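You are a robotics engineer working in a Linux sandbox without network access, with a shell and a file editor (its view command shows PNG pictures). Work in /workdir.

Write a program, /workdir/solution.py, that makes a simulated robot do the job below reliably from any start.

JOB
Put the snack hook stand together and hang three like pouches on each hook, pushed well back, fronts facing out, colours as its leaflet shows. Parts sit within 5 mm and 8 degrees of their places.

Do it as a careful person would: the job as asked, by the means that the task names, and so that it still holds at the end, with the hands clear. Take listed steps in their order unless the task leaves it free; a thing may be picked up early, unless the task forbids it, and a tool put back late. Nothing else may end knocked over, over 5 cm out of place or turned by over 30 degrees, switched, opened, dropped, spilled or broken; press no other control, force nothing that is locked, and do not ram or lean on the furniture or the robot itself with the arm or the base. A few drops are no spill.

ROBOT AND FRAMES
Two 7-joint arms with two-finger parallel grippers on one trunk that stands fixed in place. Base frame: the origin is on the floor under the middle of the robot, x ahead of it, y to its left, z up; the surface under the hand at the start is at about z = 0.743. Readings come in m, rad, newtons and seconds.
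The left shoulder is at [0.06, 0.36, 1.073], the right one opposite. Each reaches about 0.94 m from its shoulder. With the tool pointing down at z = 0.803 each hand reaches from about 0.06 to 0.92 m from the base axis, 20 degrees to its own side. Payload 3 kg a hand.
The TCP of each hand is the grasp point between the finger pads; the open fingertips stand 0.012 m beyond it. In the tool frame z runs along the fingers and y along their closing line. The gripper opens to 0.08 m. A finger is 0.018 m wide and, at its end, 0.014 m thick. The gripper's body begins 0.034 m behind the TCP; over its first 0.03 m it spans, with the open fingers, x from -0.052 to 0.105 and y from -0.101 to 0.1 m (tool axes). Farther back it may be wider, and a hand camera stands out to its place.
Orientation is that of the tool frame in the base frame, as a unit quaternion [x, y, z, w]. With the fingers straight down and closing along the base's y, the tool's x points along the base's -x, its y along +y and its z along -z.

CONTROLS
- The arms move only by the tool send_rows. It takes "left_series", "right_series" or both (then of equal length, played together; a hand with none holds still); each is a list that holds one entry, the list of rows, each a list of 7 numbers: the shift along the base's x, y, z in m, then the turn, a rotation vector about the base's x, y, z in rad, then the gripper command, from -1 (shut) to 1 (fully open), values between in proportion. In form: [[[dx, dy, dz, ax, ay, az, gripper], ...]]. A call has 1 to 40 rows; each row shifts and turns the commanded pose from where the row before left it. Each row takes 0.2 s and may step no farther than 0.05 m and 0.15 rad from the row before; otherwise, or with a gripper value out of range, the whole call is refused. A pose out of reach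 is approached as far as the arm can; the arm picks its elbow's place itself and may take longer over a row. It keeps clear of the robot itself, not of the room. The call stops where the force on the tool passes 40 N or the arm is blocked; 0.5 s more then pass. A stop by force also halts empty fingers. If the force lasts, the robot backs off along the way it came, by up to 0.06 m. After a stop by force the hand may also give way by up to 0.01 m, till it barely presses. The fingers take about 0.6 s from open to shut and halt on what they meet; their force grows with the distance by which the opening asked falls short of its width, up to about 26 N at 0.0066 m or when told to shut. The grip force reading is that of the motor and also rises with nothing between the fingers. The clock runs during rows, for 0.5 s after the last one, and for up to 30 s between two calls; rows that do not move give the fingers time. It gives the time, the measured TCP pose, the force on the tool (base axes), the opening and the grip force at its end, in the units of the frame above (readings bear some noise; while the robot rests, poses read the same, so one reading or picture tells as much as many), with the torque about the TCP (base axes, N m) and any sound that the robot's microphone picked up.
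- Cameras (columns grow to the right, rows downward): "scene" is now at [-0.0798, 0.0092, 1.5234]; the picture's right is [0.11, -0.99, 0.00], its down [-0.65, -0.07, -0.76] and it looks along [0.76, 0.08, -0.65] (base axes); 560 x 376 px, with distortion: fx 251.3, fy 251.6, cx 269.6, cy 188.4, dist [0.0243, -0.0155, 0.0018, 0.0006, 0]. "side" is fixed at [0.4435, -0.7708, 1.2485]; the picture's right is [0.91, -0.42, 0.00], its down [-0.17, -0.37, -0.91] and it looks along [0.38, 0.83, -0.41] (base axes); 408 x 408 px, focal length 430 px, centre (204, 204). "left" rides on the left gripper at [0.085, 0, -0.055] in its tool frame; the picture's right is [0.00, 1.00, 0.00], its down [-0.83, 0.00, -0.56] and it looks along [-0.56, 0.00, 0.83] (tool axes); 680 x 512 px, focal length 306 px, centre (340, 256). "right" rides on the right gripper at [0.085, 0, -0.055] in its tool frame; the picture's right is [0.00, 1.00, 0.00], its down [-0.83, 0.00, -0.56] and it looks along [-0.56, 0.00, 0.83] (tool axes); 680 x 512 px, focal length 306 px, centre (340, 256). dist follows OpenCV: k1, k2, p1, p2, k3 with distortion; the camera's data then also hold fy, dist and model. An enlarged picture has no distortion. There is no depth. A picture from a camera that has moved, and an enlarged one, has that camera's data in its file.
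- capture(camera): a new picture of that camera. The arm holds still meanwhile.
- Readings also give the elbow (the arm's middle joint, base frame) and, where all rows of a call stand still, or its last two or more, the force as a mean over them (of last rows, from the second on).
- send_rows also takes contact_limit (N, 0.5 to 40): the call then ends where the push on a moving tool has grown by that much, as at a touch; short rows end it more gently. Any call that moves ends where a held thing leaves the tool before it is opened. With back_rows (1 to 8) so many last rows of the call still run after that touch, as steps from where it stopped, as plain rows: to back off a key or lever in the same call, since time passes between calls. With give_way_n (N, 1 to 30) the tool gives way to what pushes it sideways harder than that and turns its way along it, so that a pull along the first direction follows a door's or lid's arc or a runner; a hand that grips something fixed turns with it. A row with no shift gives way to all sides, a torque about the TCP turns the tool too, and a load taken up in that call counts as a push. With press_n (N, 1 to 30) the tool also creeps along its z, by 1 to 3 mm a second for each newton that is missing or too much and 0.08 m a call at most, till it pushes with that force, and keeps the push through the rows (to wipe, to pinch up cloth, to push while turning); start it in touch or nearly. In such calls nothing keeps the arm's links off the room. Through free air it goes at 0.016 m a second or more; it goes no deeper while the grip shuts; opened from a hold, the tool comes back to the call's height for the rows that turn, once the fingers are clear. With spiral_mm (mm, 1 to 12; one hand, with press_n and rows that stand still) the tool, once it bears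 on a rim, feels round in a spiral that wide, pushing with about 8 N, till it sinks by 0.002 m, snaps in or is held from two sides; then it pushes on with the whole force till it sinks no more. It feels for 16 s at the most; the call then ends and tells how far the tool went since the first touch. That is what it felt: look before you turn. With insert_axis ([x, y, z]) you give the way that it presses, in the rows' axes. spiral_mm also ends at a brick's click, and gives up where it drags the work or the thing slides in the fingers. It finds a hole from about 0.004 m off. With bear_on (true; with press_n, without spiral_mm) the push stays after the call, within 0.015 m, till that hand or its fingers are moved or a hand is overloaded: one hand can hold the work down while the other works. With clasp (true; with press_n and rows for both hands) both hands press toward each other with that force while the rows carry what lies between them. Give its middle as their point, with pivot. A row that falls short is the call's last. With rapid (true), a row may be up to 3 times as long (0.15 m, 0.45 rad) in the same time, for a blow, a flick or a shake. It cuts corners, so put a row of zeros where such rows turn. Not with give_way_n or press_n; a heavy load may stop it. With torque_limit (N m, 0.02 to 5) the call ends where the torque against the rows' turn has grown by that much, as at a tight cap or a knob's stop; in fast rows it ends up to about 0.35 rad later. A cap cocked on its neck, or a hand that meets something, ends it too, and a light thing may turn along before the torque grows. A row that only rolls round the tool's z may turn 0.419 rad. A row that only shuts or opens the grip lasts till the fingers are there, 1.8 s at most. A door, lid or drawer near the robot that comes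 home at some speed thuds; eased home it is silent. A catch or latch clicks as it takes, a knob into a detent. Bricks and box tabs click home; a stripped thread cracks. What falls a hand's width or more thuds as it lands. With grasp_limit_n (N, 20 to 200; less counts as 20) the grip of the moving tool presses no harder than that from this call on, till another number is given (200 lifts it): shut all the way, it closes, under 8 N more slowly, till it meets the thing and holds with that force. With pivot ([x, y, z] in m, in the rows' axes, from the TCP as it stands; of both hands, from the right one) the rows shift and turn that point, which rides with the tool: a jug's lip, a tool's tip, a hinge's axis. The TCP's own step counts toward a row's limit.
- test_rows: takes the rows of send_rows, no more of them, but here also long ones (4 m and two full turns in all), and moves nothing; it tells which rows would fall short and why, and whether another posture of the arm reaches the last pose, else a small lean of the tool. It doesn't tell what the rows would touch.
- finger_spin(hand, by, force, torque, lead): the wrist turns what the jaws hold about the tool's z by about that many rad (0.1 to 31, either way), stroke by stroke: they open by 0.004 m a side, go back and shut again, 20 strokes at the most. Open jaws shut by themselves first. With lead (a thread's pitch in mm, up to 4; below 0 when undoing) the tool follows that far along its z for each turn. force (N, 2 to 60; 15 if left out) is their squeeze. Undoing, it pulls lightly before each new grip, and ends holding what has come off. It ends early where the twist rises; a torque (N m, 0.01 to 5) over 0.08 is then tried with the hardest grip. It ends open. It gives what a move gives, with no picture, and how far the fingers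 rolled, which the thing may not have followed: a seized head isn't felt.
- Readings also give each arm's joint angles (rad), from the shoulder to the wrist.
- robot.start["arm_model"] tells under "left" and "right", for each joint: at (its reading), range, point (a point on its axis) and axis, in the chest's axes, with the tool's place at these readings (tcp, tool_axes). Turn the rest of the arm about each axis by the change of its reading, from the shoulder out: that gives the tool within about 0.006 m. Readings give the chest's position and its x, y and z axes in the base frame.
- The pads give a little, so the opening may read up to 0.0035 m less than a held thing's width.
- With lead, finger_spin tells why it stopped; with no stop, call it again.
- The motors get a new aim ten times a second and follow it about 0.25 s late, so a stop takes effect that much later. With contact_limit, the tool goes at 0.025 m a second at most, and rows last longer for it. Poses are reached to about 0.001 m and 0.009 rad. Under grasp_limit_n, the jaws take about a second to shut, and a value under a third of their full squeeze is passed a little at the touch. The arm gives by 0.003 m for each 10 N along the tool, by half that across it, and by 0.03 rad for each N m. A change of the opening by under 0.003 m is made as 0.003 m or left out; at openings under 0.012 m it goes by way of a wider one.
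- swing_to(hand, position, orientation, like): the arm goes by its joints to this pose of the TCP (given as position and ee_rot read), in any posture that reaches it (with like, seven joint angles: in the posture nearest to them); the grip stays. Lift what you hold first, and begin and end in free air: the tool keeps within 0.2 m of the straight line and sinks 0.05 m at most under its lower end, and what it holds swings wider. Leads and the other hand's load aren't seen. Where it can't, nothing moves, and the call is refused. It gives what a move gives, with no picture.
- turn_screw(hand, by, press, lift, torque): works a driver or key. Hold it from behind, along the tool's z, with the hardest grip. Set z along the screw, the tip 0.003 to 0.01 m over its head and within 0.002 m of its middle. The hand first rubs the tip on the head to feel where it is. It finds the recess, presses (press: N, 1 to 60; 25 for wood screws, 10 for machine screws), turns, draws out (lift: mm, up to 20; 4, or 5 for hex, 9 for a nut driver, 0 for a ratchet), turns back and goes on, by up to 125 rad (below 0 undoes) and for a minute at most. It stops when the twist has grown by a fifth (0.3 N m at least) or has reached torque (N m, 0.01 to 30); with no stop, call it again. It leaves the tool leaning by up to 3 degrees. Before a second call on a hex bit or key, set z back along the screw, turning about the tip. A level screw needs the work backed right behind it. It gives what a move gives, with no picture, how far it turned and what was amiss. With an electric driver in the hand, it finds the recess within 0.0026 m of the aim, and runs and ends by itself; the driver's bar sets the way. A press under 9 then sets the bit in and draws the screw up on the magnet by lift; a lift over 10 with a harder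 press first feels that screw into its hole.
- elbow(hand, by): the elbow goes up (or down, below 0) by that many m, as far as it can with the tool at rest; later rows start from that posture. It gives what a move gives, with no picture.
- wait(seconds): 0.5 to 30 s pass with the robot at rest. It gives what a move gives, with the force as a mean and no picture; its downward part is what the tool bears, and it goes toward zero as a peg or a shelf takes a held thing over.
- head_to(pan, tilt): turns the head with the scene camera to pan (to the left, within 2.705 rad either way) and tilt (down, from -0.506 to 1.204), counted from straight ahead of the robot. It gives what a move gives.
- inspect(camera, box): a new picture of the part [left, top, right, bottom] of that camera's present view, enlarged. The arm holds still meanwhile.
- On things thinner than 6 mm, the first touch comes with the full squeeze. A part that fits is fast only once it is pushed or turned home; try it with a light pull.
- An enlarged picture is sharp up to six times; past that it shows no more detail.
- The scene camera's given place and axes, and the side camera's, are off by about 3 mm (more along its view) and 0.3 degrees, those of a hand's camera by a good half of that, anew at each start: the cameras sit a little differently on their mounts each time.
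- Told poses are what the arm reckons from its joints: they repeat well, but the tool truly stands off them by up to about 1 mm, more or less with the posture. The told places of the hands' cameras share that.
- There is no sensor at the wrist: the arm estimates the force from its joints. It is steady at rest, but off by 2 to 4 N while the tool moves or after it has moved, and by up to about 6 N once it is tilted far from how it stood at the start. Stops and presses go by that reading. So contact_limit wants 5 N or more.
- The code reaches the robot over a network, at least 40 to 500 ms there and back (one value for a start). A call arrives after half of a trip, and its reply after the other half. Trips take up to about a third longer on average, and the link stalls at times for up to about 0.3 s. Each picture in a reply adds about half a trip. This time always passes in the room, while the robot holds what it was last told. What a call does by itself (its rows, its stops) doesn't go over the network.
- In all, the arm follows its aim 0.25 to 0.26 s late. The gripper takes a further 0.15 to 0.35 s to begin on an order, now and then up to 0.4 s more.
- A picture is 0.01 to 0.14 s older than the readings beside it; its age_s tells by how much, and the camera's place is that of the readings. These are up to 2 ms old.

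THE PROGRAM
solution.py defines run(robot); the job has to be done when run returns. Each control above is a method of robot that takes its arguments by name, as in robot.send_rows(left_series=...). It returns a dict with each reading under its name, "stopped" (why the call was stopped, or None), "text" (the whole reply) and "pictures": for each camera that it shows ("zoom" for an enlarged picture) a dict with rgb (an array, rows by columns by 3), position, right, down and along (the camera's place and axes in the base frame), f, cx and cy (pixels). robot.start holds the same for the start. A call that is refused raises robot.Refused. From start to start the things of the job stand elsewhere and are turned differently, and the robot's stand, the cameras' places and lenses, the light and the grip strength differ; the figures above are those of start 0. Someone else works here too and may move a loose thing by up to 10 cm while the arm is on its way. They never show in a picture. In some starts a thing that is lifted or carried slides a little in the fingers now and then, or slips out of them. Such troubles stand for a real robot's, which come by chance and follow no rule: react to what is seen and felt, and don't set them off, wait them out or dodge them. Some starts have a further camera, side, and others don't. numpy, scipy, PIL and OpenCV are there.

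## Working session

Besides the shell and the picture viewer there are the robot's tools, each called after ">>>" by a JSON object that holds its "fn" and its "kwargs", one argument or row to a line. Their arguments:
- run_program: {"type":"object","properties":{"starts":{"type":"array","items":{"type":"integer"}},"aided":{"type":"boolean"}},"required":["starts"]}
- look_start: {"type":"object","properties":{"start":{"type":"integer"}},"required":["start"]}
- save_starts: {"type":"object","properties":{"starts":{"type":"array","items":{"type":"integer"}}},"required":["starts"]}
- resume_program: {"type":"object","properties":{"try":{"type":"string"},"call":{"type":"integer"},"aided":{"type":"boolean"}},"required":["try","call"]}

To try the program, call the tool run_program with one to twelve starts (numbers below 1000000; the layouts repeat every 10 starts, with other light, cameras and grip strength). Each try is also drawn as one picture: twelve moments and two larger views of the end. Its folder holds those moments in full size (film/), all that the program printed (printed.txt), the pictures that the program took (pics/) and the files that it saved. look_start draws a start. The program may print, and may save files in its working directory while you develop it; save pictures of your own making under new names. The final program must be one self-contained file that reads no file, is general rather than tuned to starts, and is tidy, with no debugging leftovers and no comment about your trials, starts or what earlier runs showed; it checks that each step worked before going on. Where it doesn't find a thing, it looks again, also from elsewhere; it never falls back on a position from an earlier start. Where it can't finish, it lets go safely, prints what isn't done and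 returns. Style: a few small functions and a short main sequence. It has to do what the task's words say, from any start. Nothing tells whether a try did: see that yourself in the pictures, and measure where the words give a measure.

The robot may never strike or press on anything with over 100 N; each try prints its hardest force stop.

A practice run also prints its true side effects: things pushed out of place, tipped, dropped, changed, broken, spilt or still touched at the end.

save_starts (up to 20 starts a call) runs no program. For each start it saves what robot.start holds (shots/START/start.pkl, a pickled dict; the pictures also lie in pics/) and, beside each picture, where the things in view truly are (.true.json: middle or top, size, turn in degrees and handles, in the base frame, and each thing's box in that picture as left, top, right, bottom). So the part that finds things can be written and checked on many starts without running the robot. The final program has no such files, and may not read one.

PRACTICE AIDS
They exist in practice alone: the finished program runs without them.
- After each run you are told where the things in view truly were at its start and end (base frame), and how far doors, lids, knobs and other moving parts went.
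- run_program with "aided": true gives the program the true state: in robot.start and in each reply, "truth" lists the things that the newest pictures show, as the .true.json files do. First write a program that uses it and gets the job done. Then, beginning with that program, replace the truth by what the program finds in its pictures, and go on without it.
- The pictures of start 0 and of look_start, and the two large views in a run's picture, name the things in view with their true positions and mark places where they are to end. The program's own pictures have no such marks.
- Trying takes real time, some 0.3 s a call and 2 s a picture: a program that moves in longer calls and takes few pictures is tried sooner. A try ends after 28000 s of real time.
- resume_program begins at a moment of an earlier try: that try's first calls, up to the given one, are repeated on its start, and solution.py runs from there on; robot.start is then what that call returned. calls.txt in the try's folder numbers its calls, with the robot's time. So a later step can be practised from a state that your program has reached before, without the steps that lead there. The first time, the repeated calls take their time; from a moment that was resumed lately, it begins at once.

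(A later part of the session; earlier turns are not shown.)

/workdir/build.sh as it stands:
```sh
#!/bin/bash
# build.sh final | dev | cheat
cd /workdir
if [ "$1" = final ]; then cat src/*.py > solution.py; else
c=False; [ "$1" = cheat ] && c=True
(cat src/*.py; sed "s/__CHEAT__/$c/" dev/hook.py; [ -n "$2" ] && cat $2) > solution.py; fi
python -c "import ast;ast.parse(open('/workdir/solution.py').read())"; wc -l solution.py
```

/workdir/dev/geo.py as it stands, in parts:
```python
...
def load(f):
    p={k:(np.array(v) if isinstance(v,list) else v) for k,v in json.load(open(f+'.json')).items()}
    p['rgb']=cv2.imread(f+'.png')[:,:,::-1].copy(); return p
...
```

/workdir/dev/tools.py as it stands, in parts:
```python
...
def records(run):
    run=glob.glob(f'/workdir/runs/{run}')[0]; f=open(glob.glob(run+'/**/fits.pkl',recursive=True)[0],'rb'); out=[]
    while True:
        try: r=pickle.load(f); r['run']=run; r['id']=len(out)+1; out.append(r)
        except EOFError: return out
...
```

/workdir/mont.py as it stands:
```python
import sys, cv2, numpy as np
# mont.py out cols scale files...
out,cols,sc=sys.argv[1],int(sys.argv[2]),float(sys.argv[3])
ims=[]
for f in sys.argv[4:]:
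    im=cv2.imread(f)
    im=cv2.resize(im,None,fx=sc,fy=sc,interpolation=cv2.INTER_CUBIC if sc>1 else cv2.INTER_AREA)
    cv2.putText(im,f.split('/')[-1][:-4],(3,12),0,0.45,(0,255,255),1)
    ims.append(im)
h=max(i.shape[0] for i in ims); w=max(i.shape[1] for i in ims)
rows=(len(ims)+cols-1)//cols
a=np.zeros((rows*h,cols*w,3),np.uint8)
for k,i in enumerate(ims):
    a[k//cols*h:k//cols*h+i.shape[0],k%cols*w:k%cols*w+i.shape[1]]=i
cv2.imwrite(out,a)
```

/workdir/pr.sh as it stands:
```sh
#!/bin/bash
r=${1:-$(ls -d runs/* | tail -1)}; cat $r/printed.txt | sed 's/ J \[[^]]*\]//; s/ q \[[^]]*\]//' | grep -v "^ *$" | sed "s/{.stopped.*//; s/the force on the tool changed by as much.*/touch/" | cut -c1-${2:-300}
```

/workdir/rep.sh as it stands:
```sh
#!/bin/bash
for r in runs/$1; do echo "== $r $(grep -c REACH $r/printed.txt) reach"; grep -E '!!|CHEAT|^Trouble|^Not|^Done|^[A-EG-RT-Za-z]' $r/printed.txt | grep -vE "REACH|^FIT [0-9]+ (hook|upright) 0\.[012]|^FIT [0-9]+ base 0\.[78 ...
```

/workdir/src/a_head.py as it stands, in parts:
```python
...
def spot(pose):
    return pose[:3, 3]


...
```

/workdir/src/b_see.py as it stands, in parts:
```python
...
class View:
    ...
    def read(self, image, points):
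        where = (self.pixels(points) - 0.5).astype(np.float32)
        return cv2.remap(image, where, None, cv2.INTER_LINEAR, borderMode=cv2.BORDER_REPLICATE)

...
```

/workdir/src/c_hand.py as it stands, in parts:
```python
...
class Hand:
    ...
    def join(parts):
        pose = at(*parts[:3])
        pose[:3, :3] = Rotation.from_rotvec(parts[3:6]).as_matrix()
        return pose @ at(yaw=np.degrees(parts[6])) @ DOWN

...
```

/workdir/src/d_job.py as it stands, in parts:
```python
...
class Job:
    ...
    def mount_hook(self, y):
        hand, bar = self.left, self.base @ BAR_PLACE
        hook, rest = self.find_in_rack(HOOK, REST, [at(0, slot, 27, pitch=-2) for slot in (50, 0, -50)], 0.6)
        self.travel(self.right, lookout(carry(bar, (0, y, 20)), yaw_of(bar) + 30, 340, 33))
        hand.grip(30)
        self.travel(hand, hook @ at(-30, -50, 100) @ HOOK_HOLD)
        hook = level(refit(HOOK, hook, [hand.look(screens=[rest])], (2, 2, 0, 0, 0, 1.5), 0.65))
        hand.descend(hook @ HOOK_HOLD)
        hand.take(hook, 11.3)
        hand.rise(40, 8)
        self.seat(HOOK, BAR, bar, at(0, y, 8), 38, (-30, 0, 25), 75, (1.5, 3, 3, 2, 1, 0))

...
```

View /workdir/v/a.png

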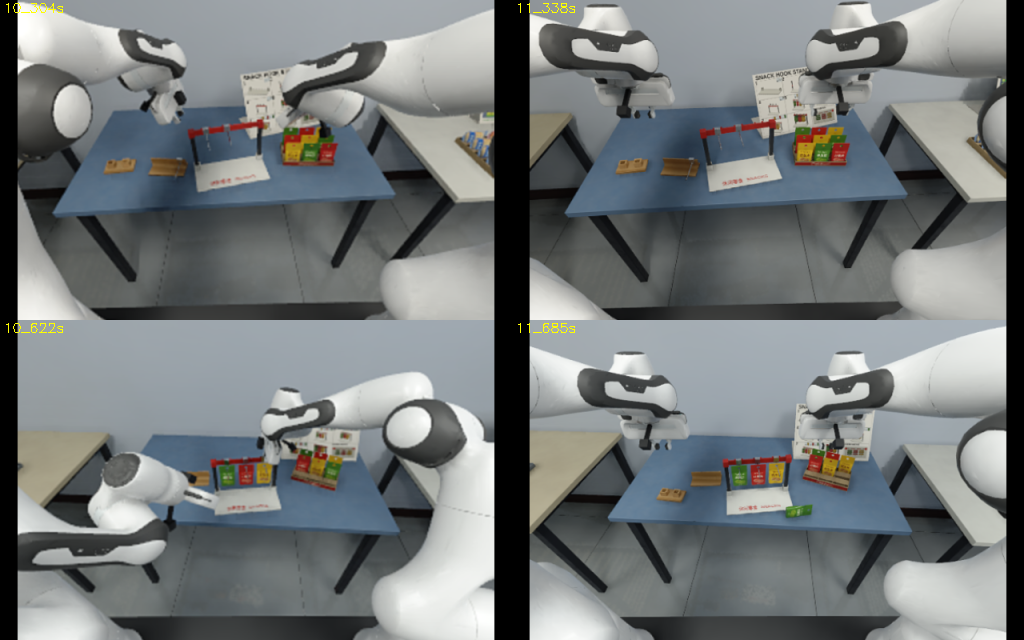

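```bash
cd /workdir && sed -i 's/hook @ at(-30, -50, 100) @ HOOK_HOLD/hook @ at(-30, 0, 100) @ HOOK_HOLD/' src/d_job.py && ./build.sh final
```

```text
712 solution.py
```

>>> {"fn": "run_program", "kwargs": {
  "starts": [37]
}}

```text
start 37: the program ran to its end; ended at 843 s after 551 calls; force stops 0; side effects: none; picture: runs/020_start37/film.png
truly, at the start (base frame, m): hook stand base middle [0.713, 0.061, 0.761], turned -73.0 degrees; square upright middle [0.71, 0.561, 0.854], turned -83.0 degrees; square upright middle [0.718, 0.502, 0.854], turned -83.0 degrees; cross bar middle [0.926, 0.33, 0.758], turned -92.0 degrees; display hook middle [0.669, 0.372, 0.775], turned -94.0 degrees; pea snack pouch middle [0.716, -0.286, 0.803], turned -91.0 degrees; pea snack pouch middle [0.769, -0.36, 0.803], turned -91.0 degrees; pea snack pouch middle [0.828, -0.216, 0.803], turned -91.0 degrees; display hook middle [0.665, 0.323, 0.775], turned -94.0 degrees; haw sweet pouch middle [0.714, -0.359, 0.803], turned -91.0 degrees; haw sweet pouch middle [0.773, -0.215, 0.803], turned -91.0 degrees; haw sweet pouch middle [0.826, -0.289, 0.803], turned -91.0 degrees; display hook middle [0.662, 0.273, 0.775], turned -94.0 degrees; peanut snack pouch middle [0.718, -0.213, 0.803], turned -91.0 degrees; peanut snack pouch middle [0.771, -0.288, 0.803], turned -91.0 degrees; peanut snack pouch middle [0.824, -0.362, 0.803], turned -91.0 degrees
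truly, at the end (base frame, m): hook stand base middle [0.672, 0.05, 0.761], turned -77.0 degrees; square upright middle [0.689, 0.193, 0.85], turned -77.0 degrees; square upright middle [0.747, -0.071, 0.85], turned -77.0 degrees; cross bar middle [0.715, 0.061, 0.942], turned -77.0 degrees; display hook middle [0.649, 0.127, 0.936], turned -77.0 degrees; pea snack pouch middle [0.673, 0.133, 0.884], turned -77.0 degrees; pea snack pouch middle [0.651, 0.128, 0.882], turned -77.0 degrees; pea snack pouch middle [0.628, 0.123, 0.879], turned -77.0 degrees; display hook middle [0.667, 0.049, 0.936], turned -77.0 degrees; haw sweet pouch middle [0.689, 0.055, 0.884], turned -77.0 degrees; haw sweet pouch middle [0.668, 0.051, 0.882], turned -77.0 degrees; haw sweet pouch middle [0.641, 0.045, 0.878], turned -77.0 degrees; display hook middle [0.684, -0.029, 0.936], turned -77.0 degrees; peanut snack pouch middle [0.707, -0.023, 0.884], turned -77.0 degrees; peanut snack pouch middle [0.685, -0.027, 0.881], turned -77.0 degrees; peanut snack pouch middle [0.661, -0.034, 0.879], turned -77.0 degrees
Done.
```

```bash
cd /workdir; cat runs/020*/printed.txt | head; ./build.sh dev
```

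```text
Done.
796 solution.py
```

>>> {"fn": "run_program", "kwargs": {
  "starts": [40,41,42,43,44,45,46,47,48,49],
  "aided": true
}}

```text
start 40: the program ran to its end; ended at 780 s after 584 calls; force stops 0; side effects: none; picture: runs/021_start40/film.png
truly, at the start (base frame, m): hook stand base middle [0.741, 0.129, 0.756], turned -91.0 degrees; square upright middle [0.65, 0.613, 0.849], turned -79.0 degrees; square upright middle [0.662, 0.554, 0.849], turned -79.0 degrees; cross bar middle [0.913, 0.342, 0.753], turned -104.0 degrees; display hook middle [0.67, 0.424, 0.77], turned -57.0 degrees; pea snack pouch middle [0.733, -0.219, 0.798], turned -81.0 degrees; pea snack pouch middle [0.798, -0.283, 0.798], turned -81.0 degrees; pea snack pouch middle [0.831, -0.131, 0.798], turned -81.0 degrees; display hook middle [0.697, 0.382, 0.77], turned -57.0 degrees; haw sweet pouch middle [0.743, -0.291, 0.798], turned -81.0 degrees; haw sweet pouch middle [0.776, -0.139, 0.798], turned -81.0 degrees; haw sweet pouch middle [0.841, -0.203, 0.798], turned -81.0 degrees; display hook middle [0.725, 0.34, 0.77], turned -57.0 degrees; peanut snack pouch middle [0.722, -0.147, 0.798], turned -81.0 degrees; peanut snack pouch middle [0.787, -0.211, 0.798], turned -81.0 degrees; peanut snack pouch middle [0.852, -0.275, 0.798], turned -81.0 degrees
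truly, at the end (base frame, m): hook stand base middle [0.616, 0.123, 0.756], turned -84.0 degrees; square upright middle [0.648, 0.262, 0.845], turned -84.0 degrees; square upright middle [0.677, -0.006, 0.845], turned -84.0 degrees; cross bar middle [0.659, 0.127, 0.937], turned -84.0 degrees; display hook middle [0.601, 0.202, 0.931], turned -84.0 degrees; pea snack pouch middle [0.625, 0.203, 0.879], turned -84.0 degrees; pea snack pouch middle [0.602, 0.203, 0.876], turned -84.0 degrees; pea snack pouch middle [0.577, 0.2, 0.873], turned -84.0 degrees; display hook middle [0.61, 0.121, 0.931], turned -84.0 degrees; haw sweet pouch middle [0.635, 0.126, 0.879], turned -84.0 degrees; haw sweet pouch middle [0.613, 0.122, 0.876], turned -84.0 degrees; haw sweet pouch middle [0.586, 0.12, 0.873], turned -84.0 degrees; display hook middle [0.619, 0.042, 0.931], turned -84.0 degrees; peanut snack pouch middle [0.642, 0.045, 0.879], turned -85.0 degrees; peanut snack pouch middle [0.618, 0.043, 0.876], turned -84.0 degrees; peanut snack pouch middle [0.596, 0.04, 0.873], turned -84.0 degrees

start 41: the program ran to its end; ended at 979 s after 597 calls; force stops 0; side effects: none; picture: runs/021_start41/film.png
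truly, at the start (base frame, m): hook stand base middle [0.783, 0.034, 0.759], turned -93.0 degrees; square upright middle [0.74, 0.528, 0.852], turned -64.0 degrees; square upright middle [0.767, 0.474, 0.852], turned -64.0 degrees; cross bar middle [0.923, 0.383, 0.756], turned -68.0 degrees; display hook middle [0.765, 0.353, 0.774], turned -121.0 degrees; pea snack pouch middle [0.745, -0.285, 0.801], turned -101.0 degrees; pea snack pouch middle [0.785, -0.368, 0.801], turned -101.0 degrees; pea snack pouch middle [0.868, -0.236, 0.801], turned -101.0 degrees; display hook middle [0.739, 0.31, 0.774], turned -121.0 degrees; haw sweet pouch middle [0.731, -0.357, 0.801], turned -101.0 degrees; haw sweet pouch middle [0.814, -0.225, 0.801], turned -101.0 degrees; haw sweet pouch middle [0.853, -0.307, 0.801], turned -101.0 degrees; display hook middle [0.713, 0.267, 0.774], turned -121.0 degrees; peanut snack pouch middle [0.76, -0.214, 0.801], turned -101.0 degrees; peanut snack pouch middle [0.799, -0.296, 0.801], turned -101.0 degrees; peanut snack pouch middle [0.839, -0.379, 0.801], turned -101.0 degrees
truly, at the end (base frame, m): hook stand base middle [0.674, 0.03, 0.759], turned -84.0 degrees; square upright middle [0.707, 0.17, 0.849], turned -84.0 degrees; square upright middle [0.735, -0.099, 0.849], turned -84.0 degrees; cross bar middle [0.718, 0.035, 0.941], turned -84.0 degrees; display hook middle [0.66, 0.109, 0.935], turned -84.0 degrees; pea snack pouch middle [0.685, 0.112, 0.883], turned -83.0 degrees; pea snack pouch middle [0.663, 0.11, 0.88], turned -83.0 degrees; pea snack pouch middle [0.636, 0.105, 0.877], turned -84.0 degrees; display hook middle [0.669, 0.03, 0.935], turned -84.0 degrees; haw sweet pouch middle [0.691, 0.033, 0.883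], turned -83.0 degrees; haw sweet pouch middle [0.669, 0.029, 0.88], turned -84.0 degrees; haw sweet pouch middle [0.645, 0.026, 0.877], turned -83.0 degrees; display hook middle [0.677, -0.05, 0.935], turned -84.0 degrees; peanut snack pouch middle [0.7, -0.048, 0.882], turned -84.0 degrees; peanut snack pouch middle [0.677, -0.051, 0.88], turned -84.0 degrees; peanut snack pouch middle [0.654, -0.053, 0.877], turned -84.0 degrees

start 42: the program ran to its end; ended at 905 s after 554 calls; force stops 1, the hardest at 40 N; side effects: none; picture: runs/021_start42/film.png
truly, at the start (base frame, m): hook stand base middle [0.719, 0.016, 0.765], turned -89.0 degrees; square upright middle [0.813, 0.467, 0.858], turned -110.0 degrees; square upright middle [0.792, 0.41, 0.858], turned -110.0 degrees; cross bar middle [0.918, 0.356, 0.762], turned -84.0 degrees; display hook middle [0.751, 0.322, 0.779], turned -100.0 degrees; pea snack pouch middle [0.769, -0.284, 0.807], turned -115.0 degrees; pea snack pouch middle [0.787, -0.374, 0.807], turned -115.0 degrees; pea snack pouch middle [0.899, -0.265, 0.807], turned -115.0 degrees; display hook middle [0.743, 0.273, 0.779], turned -100.0 degrees; haw sweet pouch middle [0.738, -0.35, 0.807], turned -115.0 degrees; haw sweet pouch middle [0.849, -0.241, 0.807], turned -115.0 degrees; haw sweet pouch middle [0.868, -0.331, 0.807], turned -115.0 degrees; display hook middle [0.735, 0.224, 0.779], turned -100.0 degrees; peanut snack pouch middle [0.799, -0.218, 0.807], turned -115.0 degrees; peanut snack pouch middle [0.818, -0.307, 0.807], turned -115.0 degrees; peanut snack pouch middle [0.837, -0.397, 0.807], turned -115.0 degrees
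truly, at the end (base frame, m): hook stand base middle [0.661, 0.014, 0.765], turned -84.0 degrees; square upright middle [0.694, 0.153, 0.854], turned -84.0 degrees; square upright middle [0.721, -0.115, 0.854], turned -84.0 degrees; cross bar middle [0.704, 0.019, 0.947], turned -84.0 degrees; display hook middle [0.647, 0.093, 0.941], turned -84.0 degrees; pea snack pouch middle [0.671, 0.096, 0.888], turned -85.0 degrees; pea snack pouch middle [0.649, 0.094, 0.886], turned -84.0 degrees; pea snack pouch middle [0.625, 0.091, 0.883], turned -84.0 degrees; display hook middle [0.655, 0.014, 0.941], turned -84.0 degrees; haw sweet pouch middle [0.679, 0.018, 0.889], turned -84.0 degrees; haw sweet pouch middle [0.657, 0.015, 0.886], turned -84.0 degrees; haw sweet pouch middle [0.631, 0.012, 0.883], turned -84.0 degrees; display hook middle [0.663, -0.066, 0.941], turned -84.0 degrees; peanut snack pouch middle [0.687, -0.063, 0.888], turned -84.0 degrees; peanut snack pouch middle [0.663, -0.065, 0.885], turned -84.0 degrees; peanut snack pouch middle [0.641, -0.067, 0.883], turned -85.0 degrees

start 43: the program ran to its end; ended at 259 s after 171 calls; force stops 0; side effects: none; picture: runs/021_start43/film.png
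truly, at the start (base frame, m): hook stand base middle [0.815, 0.141, 0.761], turned -82.0 degrees; square upright middle [0.657, 0.586, 0.854], turned -111.0 degrees; square upright middle [0.636, 0.53, 0.854], turned -111.0 degrees; cross bar middle [0.947, 0.402, 0.758], turned -101.0 degrees; display hook middle [0.579, 0.415, 0.775], turned -72.0 degrees; pea snack pouch middle [0.694, -0.189, 0.803], turned -73.0 degrees; pea snack pouch middle [0.768, -0.243, 0.803], turned -73.0 degrees; pea snack pouch middle [0.779, -0.087, 0.803], turned -73.0 degrees; display hook middle [0.594, 0.368, 0.775], turned -72.0 degrees; haw sweet pouch middle [0.715, -0.259, 0.803], turned -73.0 degrees; haw sweet pouch middle [0.726, -0.103, 0.803], turned -73.0 degrees; haw sweet pouch middle [0.8, -0.157, 0.803], turned -73.0 degrees; display hook middle [0.61, 0.32, 0.775], turned -72.0 degrees; peanut snack pouch middle [0.673, -0.119, 0.803], turned -73.0 degrees; peanut snack pouch middle [0.747, -0.173, 0.803], turned -73.0 degrees; peanut snack pouch middle [0.821, -0.227, 0.803], turned -73.0 degrees
truly, at the end (base frame, m): hook stand base middle [0.614, 0.119, 0.761], turned -84.0 degrees; square upright middle [0.657, 0.586, 0.854], turned -111.0 degrees; square upright middle [0.678, -0.01, 0.85], turned -84.0 degrees; cross bar middle [0.568, 0.114, 0.766], turned -84.0 degrees; display hook middle [0.579, 0.415, 0.775], turned -72.0 degrees; pea snack pouch middle [0.694, -0.189, 0.803], turned -73.0 degrees; pea snack pouch middle [0.768, -0.243, 0.803], turned -73.0 degrees; pea snack pouch middle [0.779, -0.087, 0.803], turned -73.0 degrees; display hook middle [0.594, 0.368, 0.775], turned -72.0 degrees; haw sweet pouch middle [0.715, -0.259, 0.803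], turned -73.0 degrees; haw sweet pouch middle [0.726, -0.103, 0.803], turned -73.0 degrees; haw sweet pouch middle [0.8, -0.157, 0.803], turned -73.0 degrees; display hook middle [0.61, 0.32, 0.775], turned -72.0 degrees; peanut snack pouch middle [0.673, -0.119, 0.803], turned -73.0 degrees; peanut snack pouch middle [0.747, -0.173, 0.803], turned -73.0 degrees; peanut snack pouch middle [0.821, -0.227, 0.803], turned -73.0 degrees

start 44: the program ran to its end; ended at 220 s after 145 calls; force stops 0; side effects: none; picture: runs/021_start44/film.png
truly, at the start (base frame, m): hook stand base middle [0.808, 0.138, 0.752], turned -90.0 degrees; square upright middle [0.734, 0.606, 0.845], turned -108.0 degrees; square upright middle [0.715, 0.549, 0.845], turned -108.0 degrees; cross bar middle [0.846, 0.477, 0.749], turned -81.0 degrees; display hook middle [0.67, 0.455, 0.767], turned -82.0 degrees; pea snack pouch middle [0.657, -0.177, 0.794], turned -88.0 degrees; pea snack pouch middle [0.715, -0.248, 0.794], turned -88.0 degrees; pea snack pouch middle [0.765, -0.101, 0.794], turned -88.0 degrees; display hook middle [0.677, 0.405, 0.767], turned -82.0 degrees; haw sweet pouch middle [0.66, -0.25, 0.794], turned -88.0 degrees; haw sweet pouch middle [0.71, -0.102, 0.794], turned -88.0 degrees; haw sweet pouch middle [0.767, -0.173, 0.794], turned -88.0 degrees; display hook middle [0.684, 0.356, 0.767], turned -82.0 degrees; peanut snack pouch middle [0.655, -0.104, 0.794], turned -88.0 degrees; peanut snack pouch middle [0.712, -0.175, 0.794], turned -88.0 degrees; peanut snack pouch middle [0.77, -0.246, 0.794], turned -88.0 degrees
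truly, at the end (base frame, m): hook stand base middle [0.617, 0.123, 0.752], turned -84.0 degrees; square upright middle [0.734, 0.606, 0.845], turned -108.0 degrees; square upright middle [0.681, -0.006, 0.841], turned -84.0 degrees; cross bar middle [0.571, 0.121, 0.757], turned -84.0 degrees; display hook middle [0.67, 0.455, 0.767], turned -82.0 degrees; pea snack pouch middle [0.657, -0.177, 0.794], turned -88.0 degrees; pea snack pouch middle [0.715, -0.248, 0.794], turned -88.0 degrees; pea snack pouch middle [0.765, -0.101, 0.794], turned -88.0 degrees; display hook middle [0.677, 0.405, 0.767], turned -82.0 degrees; haw sweet pouch middle [0.66, -0.25, 0.794], turned -88.0 degrees; haw sweet pouch middle [0.71, -0.102, 0.794], turned -88.0 degrees; haw sweet pouch middle [0.767, -0.173, 0.794], turned -88.0 degrees; display hook middle [0.684, 0.356, 0.767], turned -82.0 degrees; peanut snack pouch middle [0.655, -0.104, 0.794], turned -88.0 degrees; peanut snack pouch middle [0.712, -0.175, 0.794], turned -88.0 degrees; peanut snack pouch middle [0.77, -0.246, 0.794], turned -88.0 degrees

start 45: the program ran to its end; ended at 855 s after 589 calls; force stops 0; side effects: none; picture: runs/021_start45/film.png
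truly, at the start (base frame, m): hook stand base middle [0.751, 0.128, 0.757], turned -84.0 degrees; square upright middle [0.538, 0.449, 0.85], turned -72.0 degrees; square upright middle [0.556, 0.392, 0.85], turned -72.0 degrees; cross bar middle [0.876, 0.328, 0.754], turned -70.0 degrees; display hook middle [0.697, 0.419, 0.772], turned -70.0 degrees; pea snack pouch middle [0.69, -0.236, 0.799], turned -84.0 degrees; pea snack pouch middle [0.752, -0.303, 0.799], turned -84.0 degrees; pea snack pouch middle [0.793, -0.153, 0.799], turned -84.0 degrees; display hook middle [0.714, 0.372, 0.772], turned -70.0 degrees; haw sweet pouch middle [0.697, -0.308, 0.799], turned -84.0 degrees; haw sweet pouch middle [0.738, -0.158, 0.799], turned -84.0 degrees; haw sweet pouch middle [0.8, -0.226, 0.799], turned -84.0 degrees; display hook middle [0.73, 0.325, 0.772], turned -70.0 degrees; peanut snack pouch middle [0.684, -0.163, 0.799], turned -84.0 degrees; peanut snack pouch middle [0.745, -0.231, 0.799], turned -84.0 degrees; peanut snack pouch middle [0.806, -0.298, 0.799], turned -84.0 degrees
truly, at the end (base frame, m): hook stand base middle [0.625, 0.115, 0.757], turned -84.0 degrees; square upright middle [0.657, 0.254, 0.847], turned -84.0 degrees; square upright middle [0.687, -0.014, 0.847], turned -84.0 degrees; cross bar middle [0.669, 0.12, 0.939], turned -84.0 degrees; display hook middle [0.611, 0.194, 0.933], turned -84.0 degrees; pea snack pouch middle [0.633, 0.197, 0.881], turned -83.0 degrees; pea snack pouch middle [0.612, 0.193, 0.878], turned -82.0 degrees; pea snack pouch middle [0.589, 0.191, 0.875], turned -84.0 degrees; display hook middle [0.619, 0.115, 0.933], turned -84.0 degrees; haw sweet pouch middle [0.643, 0.116, 0.881], turned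 -85.0 degrees; haw sweet pouch middle [0.62, 0.115, 0.878], turned -84.0 degrees; haw sweet pouch middle [0.596, 0.112, 0.875], turned -84.0 degrees; display hook middle [0.628, 0.035, 0.933], turned -84.0 degrees; peanut snack pouch middle [0.65, 0.037, 0.881], turned -84.0 degrees; peanut snack pouch middle [0.628, 0.034, 0.878], turned -84.0 degrees; peanut snack pouch middle [0.603, 0.032, 0.875], turned -84.0 degrees

start 46: the program ran to its end; ended at 822 s after 598 calls; force stops 0; side effects: none; picture: runs/021_start46/film.png
truly, at the start (base frame, m): hook stand base middle [0.772, 0.027, 0.755], turned -92.0 degrees; square upright middle [0.781, 0.536, 0.848], turned -108.0 degrees; square upright middle [0.762, 0.479, 0.848], turned -108.0 degrees; cross bar middle [0.886, 0.425, 0.752], turned -86.0 degrees; display hook middle [0.692, 0.344, 0.769], turned -69.0 degrees; pea snack pouch middle [0.765, -0.284, 0.797], turned -110.0 degrees; pea snack pouch middle [0.792, -0.372, 0.797], turned -110.0 degrees; pea snack pouch middle [0.894, -0.254, 0.797], turned -110.0 degrees; display hook middle [0.71, 0.297, 0.769], turned -69.0 degrees; haw sweet pouch middle [0.74, -0.353, 0.797], turned -110.0 degrees; haw sweet pouch middle [0.842, -0.235, 0.797], turned -110.0 degrees; haw sweet pouch middle [0.869, -0.322, 0.797], turned -110.0 degrees; display hook middle [0.728, 0.251, 0.769], turned -69.0 degrees; peanut snack pouch middle [0.791, -0.216, 0.797], turned -110.0 degrees; peanut snack pouch middle [0.817, -0.303, 0.797], turned -110.0 degrees; peanut snack pouch middle [0.843, -0.391, 0.797], turned -110.0 degrees
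truly, at the end (base frame, m): hook stand base middle [0.666, 0.022, 0.755], turned -84.0 degrees; square upright middle [0.699, 0.161, 0.844], turned -84.0 degrees; square upright middle [0.728, -0.107, 0.844], turned -84.0 degrees; cross bar middle [0.71, 0.027, 0.936], turned -84.0 degrees; display hook middle [0.652, 0.102, 0.93], turned -84.0 degrees; pea snack pouch middle [0.676, 0.106, 0.878], turned -84.0 degrees; pea snack pouch middle [0.653, 0.104, 0.876], turned -84.0 degrees; pea snack pouch middle [0.629, 0.1, 0.873], turned -83.0 degrees; display hook middle [0.661, 0.022, 0.93], turned -84.0 degrees; haw sweet pouch middle [0.683, 0.024, 0.878], turned -83.0 degrees; haw sweet pouch middle [0.662, 0.024, 0.876], turned -83.0 degrees; haw sweet pouch middle [0.637, 0.02, 0.872], turned -83.0 degrees; display hook middle [0.669, -0.058, 0.93], turned -84.0 degrees; peanut snack pouch middle [0.694, -0.054, 0.878], turned -83.0 degrees; peanut snack pouch middle [0.67, -0.056, 0.875], turned -83.0 degrees; peanut snack pouch middle [0.648, -0.059, 0.873], turned -83.0 degrees

start 47: the program ran to its end; ended at 715 s after 510 calls; force stops 0; side effects: none; picture: runs/021_start47/film.png
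truly, at the start (base frame, m): hook stand base middle [0.713, 0.061, 0.758], turned -73.0 degrees; square upright middle [0.71, 0.561, 0.851], turned -83.0 degrees; square upright middle [0.718, 0.502, 0.851], turned -83.0 degrees; cross bar middle [0.926, 0.33, 0.755], turned -92.0 degrees; display hook middle [0.669, 0.372, 0.772], turned -94.0 degrees; pea snack pouch middle [0.716, -0.286, 0.8], turned -91.0 degrees; pea snack pouch middle [0.769, -0.36, 0.8], turned -91.0 degrees; pea snack pouch middle [0.828, -0.216, 0.8], turned -91.0 degrees; display hook middle [0.665, 0.323, 0.772], turned -94.0 degrees; haw sweet pouch middle [0.714, -0.359, 0.8], turned -91.0 degrees; haw sweet pouch middle [0.773, -0.215, 0.8], turned -91.0 degrees; haw sweet pouch middle [0.826, -0.289, 0.8], turned -91.0 degrees; display hook middle [0.662, 0.273, 0.772], turned -94.0 degrees; peanut snack pouch middle [0.718, -0.213, 0.8], turned -91.0 degrees; peanut snack pouch middle [0.771, -0.288, 0.8], turned -91.0 degrees; peanut snack pouch middle [0.824, -0.362, 0.8], turned -91.0 degrees
truly, at the end (base frame, m): hook stand base middle [0.637, 0.054, 0.758], turned -74.0 degrees; square upright middle [0.645, 0.197, 0.847], turned -74.0 degrees; square upright middle [0.721, -0.062, 0.847], turned -74.0 degrees; cross bar middle [0.68, 0.066, 0.94], turned -74.0 degrees; display hook middle [0.61, 0.129, 0.934], turned -74.0 degrees; pea snack pouch middle [0.634, 0.137, 0.882], turned -74.0 degrees; pea snack pouch middle [0.613, 0.13, 0.879], turned -74.0 degrees; pea snack pouch middle [0.588, 0.122, 0.876], turned -74.0 degrees; display hook middle [0.632, 0.052, 0.934], turned -74.0 degrees; haw sweet pouch middle [0.644, 0.057, 0.755], turned -72.0 degrees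; haw sweet pouch middle [0.656, 0.061, 0.882], turned -74.0 degrees; haw sweet pouch middle [0.633, 0.053, 0.879], turned -74.0 degrees; display hook middle [0.655, -0.025, 0.934], turned -74.0 degrees; peanut snack pouch middle [0.678, -0.018, 0.882], turned -73.0 degrees; peanut snack pouch middle [0.654, -0.023, 0.879], turned -74.0 degrees; peanut snack pouch middle [0.824, -0.362, 0.8], turned -91.0 degrees

start 48: the program ran to its end; ended at 985 s after 618 calls; force stops 1, the hardest at 53 N; side effects: none; picture: runs/021_start48/film.png
truly, at the start (base frame, m): hook stand base middle [0.793, -0.021, 0.766], turned -82.0 degrees; square upright middle [0.651, 0.46, 0.859], turned -106.0 degrees; square upright middle [0.635, 0.403, 0.859], turned -106.0 degrees; cross bar middle [0.794, 0.347, 0.763], turned -97.0 degrees; display hook middle [0.669, 0.317, 0.78], turned -93.0 degrees; pea snack pouch middle [0.712, -0.341, 0.808], turned -77.0 degrees; pea snack pouch middle [0.782, -0.4, 0.808], turned -77.0 degrees; pea snack pouch middle [0.803, -0.245, 0.808], turned -77.0 degrees; display hook middle [0.667, 0.267, 0.78], turned -93.0 degrees; haw sweet pouch middle [0.729, -0.412, 0.808], turned -77.0 degrees; haw sweet pouch middle [0.75, -0.258, 0.808], turned -77.0 degrees; haw sweet pouch middle [0.819, -0.316, 0.808], turned -77.0 degrees; display hook middle [0.665, 0.217, 0.78], turned -93.0 degrees; peanut snack pouch middle [0.696, -0.27, 0.808], turned -77.0 degrees; peanut snack pouch middle [0.766, -0.329, 0.808], turned -77.0 degrees; peanut snack pouch middle [0.836, -0.388, 0.808], turned -77.0 degrees
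truly, at the end (base frame, m): hook stand base middle [0.607, -0.052, 0.766], turned -84.0 degrees; square upright middle [0.64, 0.087, 0.855], turned -84.0 degrees; square upright middle [0.668, -0.182, 0.855], turned -84.0 degrees; cross bar middle [0.651, -0.048, 0.947], turned -84.0 degrees; display hook middle [0.594, 0.026, 0.941], turned -84.0 degrees; pea snack pouch middle [0.617, 0.029, 0.889], turned -84.0 degrees; pea snack pouch middle [0.595, 0.026, 0.886], turned -84.0 degrees; pea snack pouch middle [0.569, 0.024, 0.883], turned -84.0 degrees; display hook middle [0.602, -0.054, 0.941], turned -84.0 degrees; haw sweet pouch middle [0.624, -0.051, 0.889], turned -84.0 degrees; haw sweet pouch middle [0.601, -0.053, 0.886], turned -84.0 degrees; haw sweet pouch middle [0.578, -0.055, 0.883], turned -84.0 degrees; display hook middle [0.61, -0.133, 0.941], turned -84.0 degrees; peanut snack pouch middle [0.631, -0.131, 0.888], turned -84.0 degrees; peanut snack pouch middle [0.609, -0.132, 0.886], turned -84.0 degrees; peanut snack pouch middle [0.586, -0.135, 0.883], turned -84.0 degrees

start 49: the program ran to its end; ended at 722 s after 536 calls; force stops 0; side effects: none; picture: runs/021_start49/film.png
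truly, at the start (base frame, m): hook stand base middle [0.781, 0.002, 0.767], turned -98.0 degrees; square upright middle [0.688, 0.448, 0.86], turned -99.0 degrees; square upright middle [0.679, 0.389, 0.86], turned -99.0 degrees; cross bar middle [0.909, 0.331, 0.764], turned -99.0 degrees; display hook middle [0.756, 0.319, 0.781], turned -87.0 degrees; pea snack pouch middle [0.768, -0.331, 0.809], turned -113.0 degrees; pea snack pouch middle [0.789, -0.42, 0.809], turned -113.0 degrees; pea snack pouch middle [0.898, -0.309, 0.809], turned -113.0 degrees; display hook middle [0.758, 0.269, 0.781], turned -87.0 degrees; haw sweet pouch middle [0.738, -0.398, 0.809], turned -113.0 degrees; haw sweet pouch middle [0.848, -0.287, 0.809], turned -113.0 degrees; haw sweet pouch middle [0.868, -0.376, 0.809], turned -113.0 degrees; display hook middle [0.76, 0.219, 0.781], turned -87.0 degrees; peanut snack pouch middle [0.797, -0.265, 0.809], turned -113.0 degrees; peanut snack pouch middle [0.818, -0.354, 0.809], turned -113.0 degrees; peanut snack pouch middle [0.839, -0.443, 0.809], turned -113.0 degrees
truly, at the end (base frame, m): hook stand base middle [0.686, 0.021, 0.767], turned -94.0 degrees; square upright middle [0.743, 0.152, 0.856], turned -94.0 degrees; square upright middle [0.722, -0.117, 0.856], turned -94.0 degrees; cross bar middle [0.73, 0.018, 0.949], turned -94.0 degrees; display hook middle [0.686, 0.102, 0.943], turned -94.0 degrees; pea snack pouch middle [0.711, 0.099, 0.891], turned -97.0 degrees; pea snack pouch middle [0.688, 0.102, 0.888], turned -94.0 degrees; pea snack pouch middle [0.663, 0.102, 0.885], turned -95.0 degrees; display hook middle [0.68, 0.022, 0.943], turned -94.0 degrees; haw sweet pouch middle [0.704, 0.018, 0.891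], turned -95.0 degrees; haw sweet pouch middle [0.682, 0.021, 0.888], turned -94.0 degrees; haw sweet pouch middle [0.657, 0.023, 0.885], turned -95.0 degrees; display hook middle [0.674, -0.059, 0.943], turned -94.0 degrees; peanut snack pouch middle [0.698, -0.059, 0.89], turned -95.0 degrees; peanut snack pouch middle [0.676, -0.06, 0.888], turned -95.0 degrees; peanut snack pouch middle [0.651, -0.058, 0.885], turned -94.0 degrees
```

```bash
cd /workdir; ./rep.sh '021*'
```

```text
== runs/021_start40 6 reach
FIT 45 bar 0.80 err[-2.9 -3.9 -1.2 0.4 0. 0. ] tilt 0 !!OFF
FIT 53 bar 0.77 err[-2.8 -2.8 -1.9 0.2 0. 0. ] tilt 0 !!OFF
Done.
== runs/021_start41 0 reach
FIT 33 upright 0.60 err[ 0.4 0. 4.6 0.4 0.1 -0.1] tilt 0 !!OFF
Done.
== runs/021_start42 1 reach
 #10 19s L _run_code/get_bearings/move n16 p[680.8 47.1 766. ] F[ 0.9 -1.7 1.6] w10.3 STOP !!stopped in row 16 (left hand):  at 40 N 
FIT 39 bar 0.80 err[-3.5 -2.4 0.1 0.1 0. 0. ] tilt 0 !!OFF
FIT 82 green pouch 0.41 err[-0.2 0.2 -3.1 4.2 0.5 1.2] tilt 2 !!OFF
FIT 86 hook's tip 0.86 err[ 2.4 2.3 -2.5 -0.8 -0.8 0. ] tilt 5 !!OFF
FIT 112 yellow pouch 0.40 err[-1.1 0.4 -3.2 4.1 -0.1 0.8] tilt 2 !!OFF
Done.
== runs/021_start43 0 reach
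FIT 22 upright 0.79 err[ 2.5 0.5 -3.3 -0.3 -0. -0. ] tilt 0 !!OFF
FIT 25 upright 0.76 err[ 2.9 0.3 -4.1 0.3 -0.4 0. ] tilt 0 !!OFF
FIT 28 upright 0.79 err[ 3.1 0.8 -3.8 0.3 0.2 -0. ] tilt 0 !!OFF
Trouble with the left upright: the upright is not where it should be
Trouble with the left upright: the upright is not where it should be
Not done: the left upright
== runs/021_start44 0 reach
 #144 219s L _run_code/fetch_bar/move n4 p[572.2 119.5 790. ] F[-1.3 0.2 2.8] w24.5 STOP !!stopped in row 4 (left hand): the held thing left the tool; 
Trouble with fetching the cross bar: stopped in row 4 (left hand): the held thing left the tool; 
 #145 220s L travel/travel/move n6 p[571.9 119.5 798.6] F[-1.7 -0.4 3. ] w0.0 STOP !!stopped in row 1 (left hand): the held thing left the tool; 
!!CRASH Traceback (most recent call last):
During handling of the above exception, another exception occurred:
Traceback (most recent call last):
== runs/021_start45 6 reach
FIT 94 red pouch 0.38 err[ 1.5 2.9 1.4 -12.3 1. 1. ] tilt 2 !!OFF
FIT 118 yellow pouch 0.43 err[ 0.3 0.2 -1.3 4.3 -0.1 -0.1] tilt 1 !!OFF
Done.
== runs/021_start46 1 reach
FIT 36 upright 0.64 err[-2.2 -1.6 3.3 0.7 0.3 -0.1] tilt 0 !!OFF
FIT 89 green pouch 0.38 err[ 0.2 3. 0.1 -12.3 0.1 0.8] tilt 2 !!OFF
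FIT 95 red pouch 0.42 err[ 1.2 1.9 -0.5 -8.2 0.7 0.3] tilt 2 !!OFF
FIT 107 green pouch 0.43 err[-0.8 -0.9 -1.8 4.1 -1.2 0.6] tilt 3 !!OFF
FIT 119 yellow pouch 0.39 err[-0.3 -1.6 -1.9 4.1 -0.1 0.5] tilt 2 !!OFF
Done.
== runs/021_start47 0 reach
FIT 11 upright 0.93 err[-3.9 -0.9 0.9 0.7 0. 0. ] tilt 0 !!OFF
FIT 25 upright 0.57 err[-0.1 -0.2 6.4 0.6 -0. 0.2] tilt 0 !!OFF
 #272 383s R _run_code/hang_pouch/move n4 p[584. 33.7 949.3] F[-2.9 -0.8 1.1] w0.0 STOP !!stopped in row 4 (right hand): the held thing left the tool; 
Trouble with pouch 1 on hook 2: it slipped out of the fingers
FIT 84 green pouch 0.39 err[ 0.2 -2.1 -1.2 4.5 -1.6 0. ] tilt 1 !!OFF
FIT 102 green pouch 0.44 err[-1.1 -0.7 -1.6 4.1 -0.4 0.3] tilt 2 !!OFF
Trouble with pouch 3 on hook 2: no red pouch was found
Trouble with pouch 3 on hook 2: no red pouch was found
Not done: pouch 3 on hook 2
== runs/021_start48 0 reach
FIT 27 upright 0.83 err[ 3.9 2.3 -1.9 0.9 0.2 -0.2] tilt 0 !!OFF
FIT 43 bar 0.66 err[ 1. 3.4 -2.7 0.5 0.3 0.3] tilt 0 !!OFF
FIT 46 hook 0.93 err[ 2.3 3.8 -0.4 0.8 -0. 0. ] tilt 2 !!OFF
FIT 121 yellow pouch 0.41 err[-1.1 1.9 -2. 4.1 -0.8 -0.2] tilt 2 !!OFF
 #612 975s L travel/travel/move n11 p[ 552.5 -55.3 1129. ] F[ 3.3 1.7 -2.7] w25.2 STOP !!stopped in row 11 (left hand):  at 53 N 
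Trouble with the last look: stopped in row 11 (left hand):  at 53 N 
Done.
== runs/021_start49 2 reach
FIT 25 upright 0.67 err[ 0.7 0.3 5. -0.3 -0.3 0. ] tilt 0 !!OFF
FIT 78 green pouch 0.43 err[ 0.6 -0.1 -0.2 4.3 -0.9 0.7] tilt 2 !!OFF
FIT 84 red pouch 0.40 err[ 0.7 3.6 1.1 -12.4 0.4 0.8] tilt 2 !!OFF
FIT 96 green pouch 0.44 err[-0.8 0.4 -0.6 4.5 -1.3 0.3] tilt 2 !!OFF
Done.
```

```bash
cd /workdir && cat > t22.py <<'E'
exec(open('/workdir/dev/tools.py').read())
import os
for run in sorted(os.path.basename(p) for pat in sys.argv[1:] for p in glob.glob('runs/'+pat)):
    out=[]
    for r in records(run):
        if r['kind']=='fit' and r['truths'] and ('held' in r['line']) and 'register' not in r['who'][-1]:
            t,tilt=min(r['truths'],key=lambda t:norm(spot(t[0])-spot(r['guess'])))
            e=spot(inv(r['guess'])@t)
            if abs(e[2])>2.5 or norm(e[:2])>4 or tilt>2: out.append('%s#%d %s t%d'%(r['shape'][0][:5],r['id'],np.round(e).astype(int),tilt))
    print(run,'; '.join(out))
E
python t22.py '019*' '021*'; grep -E "FIT [0-9]+ (upright|holder)|SEARCH [0-9]+ holder" runs/021_start43/printed.txt | tail -7 | cut -c1-200; ./pr.sh runs/021_start44 170 | grep -B9 "#145";  ./pr.sh runs/021_start47 150 | grep -B12 "#272" | grep "#"; ./pr.sh runs/021_start48 150 | grep -B4 "#612" | grep "#"
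```

```text
019_start27 
019_start29 
019_start31 
019_start33 hook#61 [-2 -3  2] t2
019_start34 red p#78 [-1  3 -5] t0; green#90 [-2  2 -5] t0; green#108 [-1  1 -6] t0
019_start35 
021_start40 yello#79 [-1  5  1] t1
021_start41 
021_start42 
021_start43 uprig#25 [-3  0  4] t0; uprig#28 [-3  0  4] t0
021_start44 
021_start45 
021_start46 
021_start47 green#57 [-1  3 -5] t0; red p#63 [-1  4 -1] t0; yello#93 [-1  3 -4] t0; green#99 [-1  4  0] t0
021_start48 
021_start49 
FIT 29 upright 0.64 at [676.4 -10.9 752.6   6.7   0.2  -0.2] d [-0.6 -1.3  2.5  0.3  0.2 -0.2] err[-1.3 -0.3  2.6  0.7  0.2 -0.2] tilt 0
SEARCH 32 holder 1.8s 0 [(0.67, -1), (0.49, -1)]
FIT 33 upright 0.27 at [629.5 538.4 754.1 -20.8   0.    0. ] d [-8.   4.4  0.   0.4  0.   0. ] err[ -8.6 -54.3   0.1   0.2   0.    0. ] tilt 0 !!OFF
FIT 34 upright -0.00 at [629.8 537.9 754.1 -20.8   0.    0. ] d [ 0.4 -0.4  0.   0.   0.   0. ] err[ -8.2 -54.6   0.1   0.2   0.    0. ] tilt 0
SEARCH 37 holder 2.3s 0 [(0.66, -1), (0.49, -1)]
FIT 38 upright 0.26 at [629.2 538.1 754.1 -20.9   0.    0. ] d [-7.6  4.7  0.   0.3  0.   0. ] err[ -8.8 -54.7   0.1   0.1   0.    0. ] tilt 0 !!OFF
FIT 39 upright -0.00 at [628.9 538.5 754.1 -21.    0.    0. ] d [-0.5  0.3  0.  -0.   0.   0. ] err[ -9.3 -54.4   0.1   0.    0.    0. ] tilt 0
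  #137 204s L fetch_bar/trim/move n1 p[846.7 476.7 784. ] F[-1.2 -1.2  3.2] w52.0    
  #138 207s L _run_code/fetch_bar/move n8 p[848.9 477.3 772.8] F[-1.3  0.1  2.7] w52.0 STOP touch   
  #139 208s L fetch_bar/rise/move n1 p[848.5 477.2 774.2] F[-1.5  0.4  1.2] w52.0    
  #140 210s L fetch_bar/take/grip n3 p[848.3 477.2 774.1] F[-1.7  0.   1.3] w34.5    
  #141 212s L fetch_bar/rise/move n7 p[848.5 477.3 839.1] F[ 0.3  1.7 -1.3] w34.5    
  #142 215s L _run_code/fetch_bar/move n13 p[719.7 186.6 838.9] F[-0.4  0.4 -0.2] w34.5    
  #143 217s L _run_code/fetch_bar/move n7 p[565.6 167.9 838.9] F[-0.6 -2.4  1.1] w34.5    
  #144 219s L _run_code/fetch_bar/move n4 p[572.2 119.5 790. ] F[-1.3  0.2  2.8] w24.5 STOP !!stopped in row 4 (left hand): the held thing left the tool; the commanded po
Trouble with fetching the cross bar: stopped in row 4 (left hand): the held thing left the tool; the commanded pose is now the measured one
  #145 220s L travel/travel/move n6 p[571.9 119.5 798.6] F[-1.7 -0.4  3. ] w0.0 STOP !!stopped in row 1 (left hand): the held thing left the tool; the commanded pose is n
  #260 368s R descend/trim/move n1 p[ 713.5 -363.6  861.5] F[ 0.9 -1.5 -0.2] w20.2    
  #261 368s R descend/trim/move n1 p[ 713.7 -364.1  861.5] F[ 1.5 -1.4  0.1] w20.2    
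  #262 370s R pick_pouch/take/grip n3 p[ 713.5 -364.6  861.2] F[ 1.5 -1.1  0.1] w1.9    
  #263 372s R pick_pouch/rise/move n5 p[ 713.9 -364.3  901.3] F[ 0.9 -0.6 -2.5] w1.9    
  #264 373s R hang_pouch/pick_pouch/move n5 p[ 693.3 -363.   983.3] F[ 2.  -0.2 -1.9] w1.9    
  #265 376s R _run_code/hang_pouch/move n9 p[ 595.6 -184.5  982.2] F[ 0.1 -1.2 -1.5] w1.9    
  #266 378s R _run_code/hang_pouch/move n9 p[544.    5.6 944.6] F[ 0.6 -1.4  0.4] w1.9    
  #269 380s R hang_pouch/trim/move n3 p[572.   29.1 950.1] F[-0.9 -0.6 -0.6] w1.9    
  #270 381s R hang_pouch/trim/move n1 p[573.   29.1 949.8] F[-1.4  0.1 -0.2] w1.9    
  #271 382s R hang_pouch/trim/move n1 p[572.8  29.2 949.8] F[-0.4 -0.7 -0.2] w1.9    
  #272 383s R _run_code/hang_pouch/move n4 p[584.   33.7 949.3] F[-2.9 -0.8  1.1] w0.0 STOP !!stopped in row 4 (right hand): the held thing left the t
  #608 966s R release/rise/move n5 p[ 587.4 -137.8  969.1] F[0.4 0.1 2.5] w7.6    
  #610 968s R travel/travel/move n2 p[ 587.8 -137.2 1031.8] F[-0.3  0.3  2.2] w7.6    
  #611 972s R travel/travel/move n14 p[ 573.5 -230.3 1104. ] F[-0.3  2.2 -0.3] w7.6    
  #612 975s L travel/travel/move n11 p[ 552.5  -55.3 1129. ] F[ 3.3  1.7 -2.7] w25.2 STOP !!stopped in row 11 (left hand): the force on the tool passe
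```

```bash
cd /workdir && sed 's/if abs(e\[2\])>2.5.*tilt>2:/if True:/; s/.%s#%d %s t%d.%(r\[.shape.\]\[0\]\[:5\],r\[.id.\],np.round(e).astype(int),tilt)/"%s%s"%(r["shape"][0][:1],",".join(map(str,np.round(e).astype(int))))/' t22.py > t22b.py; python t22b.py '019_start34' '021_start47' '021_start44' '019_start29' '015_start21' '021_start41' '021_start40' '021_start43'
```

```text
015_start21 u3,1,-1; u2,1,-2; b0,3,0; h0,-1,-3; h0,-2,-4; h1,2,1; h1,-2,-1; g0,2,-3; g0,-1,0; r0,0,-2; r0,1,0; y-1,1,1; y0,-3,-2; g0,1,0; g0,-1,-1; r-1,1,1; r-1,1,-2; y-1,2,0; y-1,1,-1; g-1,1,1; g-1,-1,-1; r-1,1,-3; r0,-1,-1
019_start29 u2,0,0; u4,0,0; b0,1,-1; h-1,-2,0; h0,-2,1; h-1,-2,1; g-2,1,-1; r-1,1,-1; y0,1,1
019_start34 u2,0,0; u1,0,-1; b-1,-1,-1; h0,-2,-1; h0,-2,-1; h0,-2,0; g-1,1,0; r-1,3,-5; y-1,1,0; g-2,2,-5; r-1,2,-1; y-1,2,0; g-1,1,-6; r-1,0,0; y0,2,-1
021_start40 u3,0,0; u0,2,1; u0,2,1; u2,0,0; b0,2,0; h1,-1,1; h0,0,0; h1,0,0; g-1,4,1; r-2,3,-1; y-1,5,1; g-2,2,0; r0,2,0; y-1,3,0; g-1,3,1; r-2,2,1; y-1,2,0
021_start41 u2,0,0; u1,1,0; b0,1,0; h0,-2,0; h0,-2,-1; h1,-1,0; g-1,3,0; r-1,1,-1; y-2,3,1; g0,2,0; r-1,2,0; y-1,2,0; g-1,1,1; r-1,2,0; y-1,0,1
021_start43 u2,-1,0; u-3,0,4; u-3,0,4
021_start44 u1,0,0; u-2,-1,2; u-1,-1,1
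021_start47 u4,1,-1; u3,1,-1; b0,0,-1; h1,-1,-2; h0,-2,-1; h1,-2,0; g-1,3,-5; r-1,4,-1; r0,1,-2; y0,3,0; g-1,3,0; r0,2,0; y-1,3,-4; g-1,4,0
```

```bash
cd /workdir && python - <<'E'
import json,glob
d=json.load(open(glob.glob('shots/0/*scene*.true.json')[0] if glob.glob('shots/0/*scene*.true.json') else glob.glob('shots/0/**/*scene*.true.json',recursive=True)[0]))
L=d if isinstance(d,list) else d.get('things',d)
seen=set()
for t in L:
    if t['name'] not in seen: seen.add(t['name']); print(t)
E
ls runs/019_start29/pics/*.png | tail -5; ls runs/021_start47/pics/*.png | tail -3; python mont.py v/a.png 2 0.8 runs/019_start29/pics/497_right.png runs/019_start29/pics/502_right.png $(ls runs/021_start47/pics/*.png | tail -2)
```

```text
{'name': 'hook stand base', 'centre': [0.741, 0.129, 0.762], 'size': [0.3, 0.15, 0.038], 'yaw': -91.0, 'tilt': 0, 'foot_top_z': [0.743, 0.781], 'box': [229, 183, 299, 215]}
{'name': 'square upright', 'centre': [0.65, 0.613, 0.855], 'size': [0.016, 0.016, 0.2], 'yaw': -79.0, 'tilt': 0, 'foot_top_z': [0.755, 0.955], 'box': [135, 167, 154, 202]}
{'name': 'cross bar', 'centre': [0.913, 0.341, 0.759], 'size': [0.293, 0.023, 0.032], 'yaw': -104.0, 'tilt': 0, 'foot_top_z': [0.743, 0.775], 'box': [203, 166, 255, 183]}
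{'name': 'display hook', 'centre': [0.67, 0.424, 0.776], 'size': [0.022, 0.112, 0.028], 'yaw': -57.0, 'tilt': 2, 'foot_top_z': [0.76, 0.792], 'box': [189, 190, 199, 210]}
{'name': 'pea snack pouch', 'centre': [0.733, -0.219, 0.804], 'size': [0.066, 0.019, 0.114], 'yaw': -81.0, 'tilt': 0, 'foot_top_z': [0.747, 0.861], 'box': [337, 188, 356, 206]}
{'name': 'haw sweet pouch', 'centre': [0.743, -0.292, 0.804], 'size': [0.066, 0.019, 0.114], 'yaw': -81.0, 'tilt': 0, 'foot_top_z': [0.747, 0.861], 'box': [354, 187, 375, 205]}
{'name': 'peanut snack pouch', 'centre': [0.722, -0.147, 0.804], 'size': [0.066, 0.019, 0.114], 'yaw': -81.0, 'tilt': 0, 'foot_top_z': [0.747, 0.861], 'box': [320, 188, 338, 206]}
runs/019_start29/pics/490_right.png
runs/019_start29/pics/494_right.png
runs/019_start29/pics/497_right.png
runs/019_start29/pics/501_left.png
runs/019_start29/pics/502_right.png
runs/021_start47/pics/557_right.png
runs/021_start47/pics/560_left.png
runs/021_start47/pics/561_right.png
```

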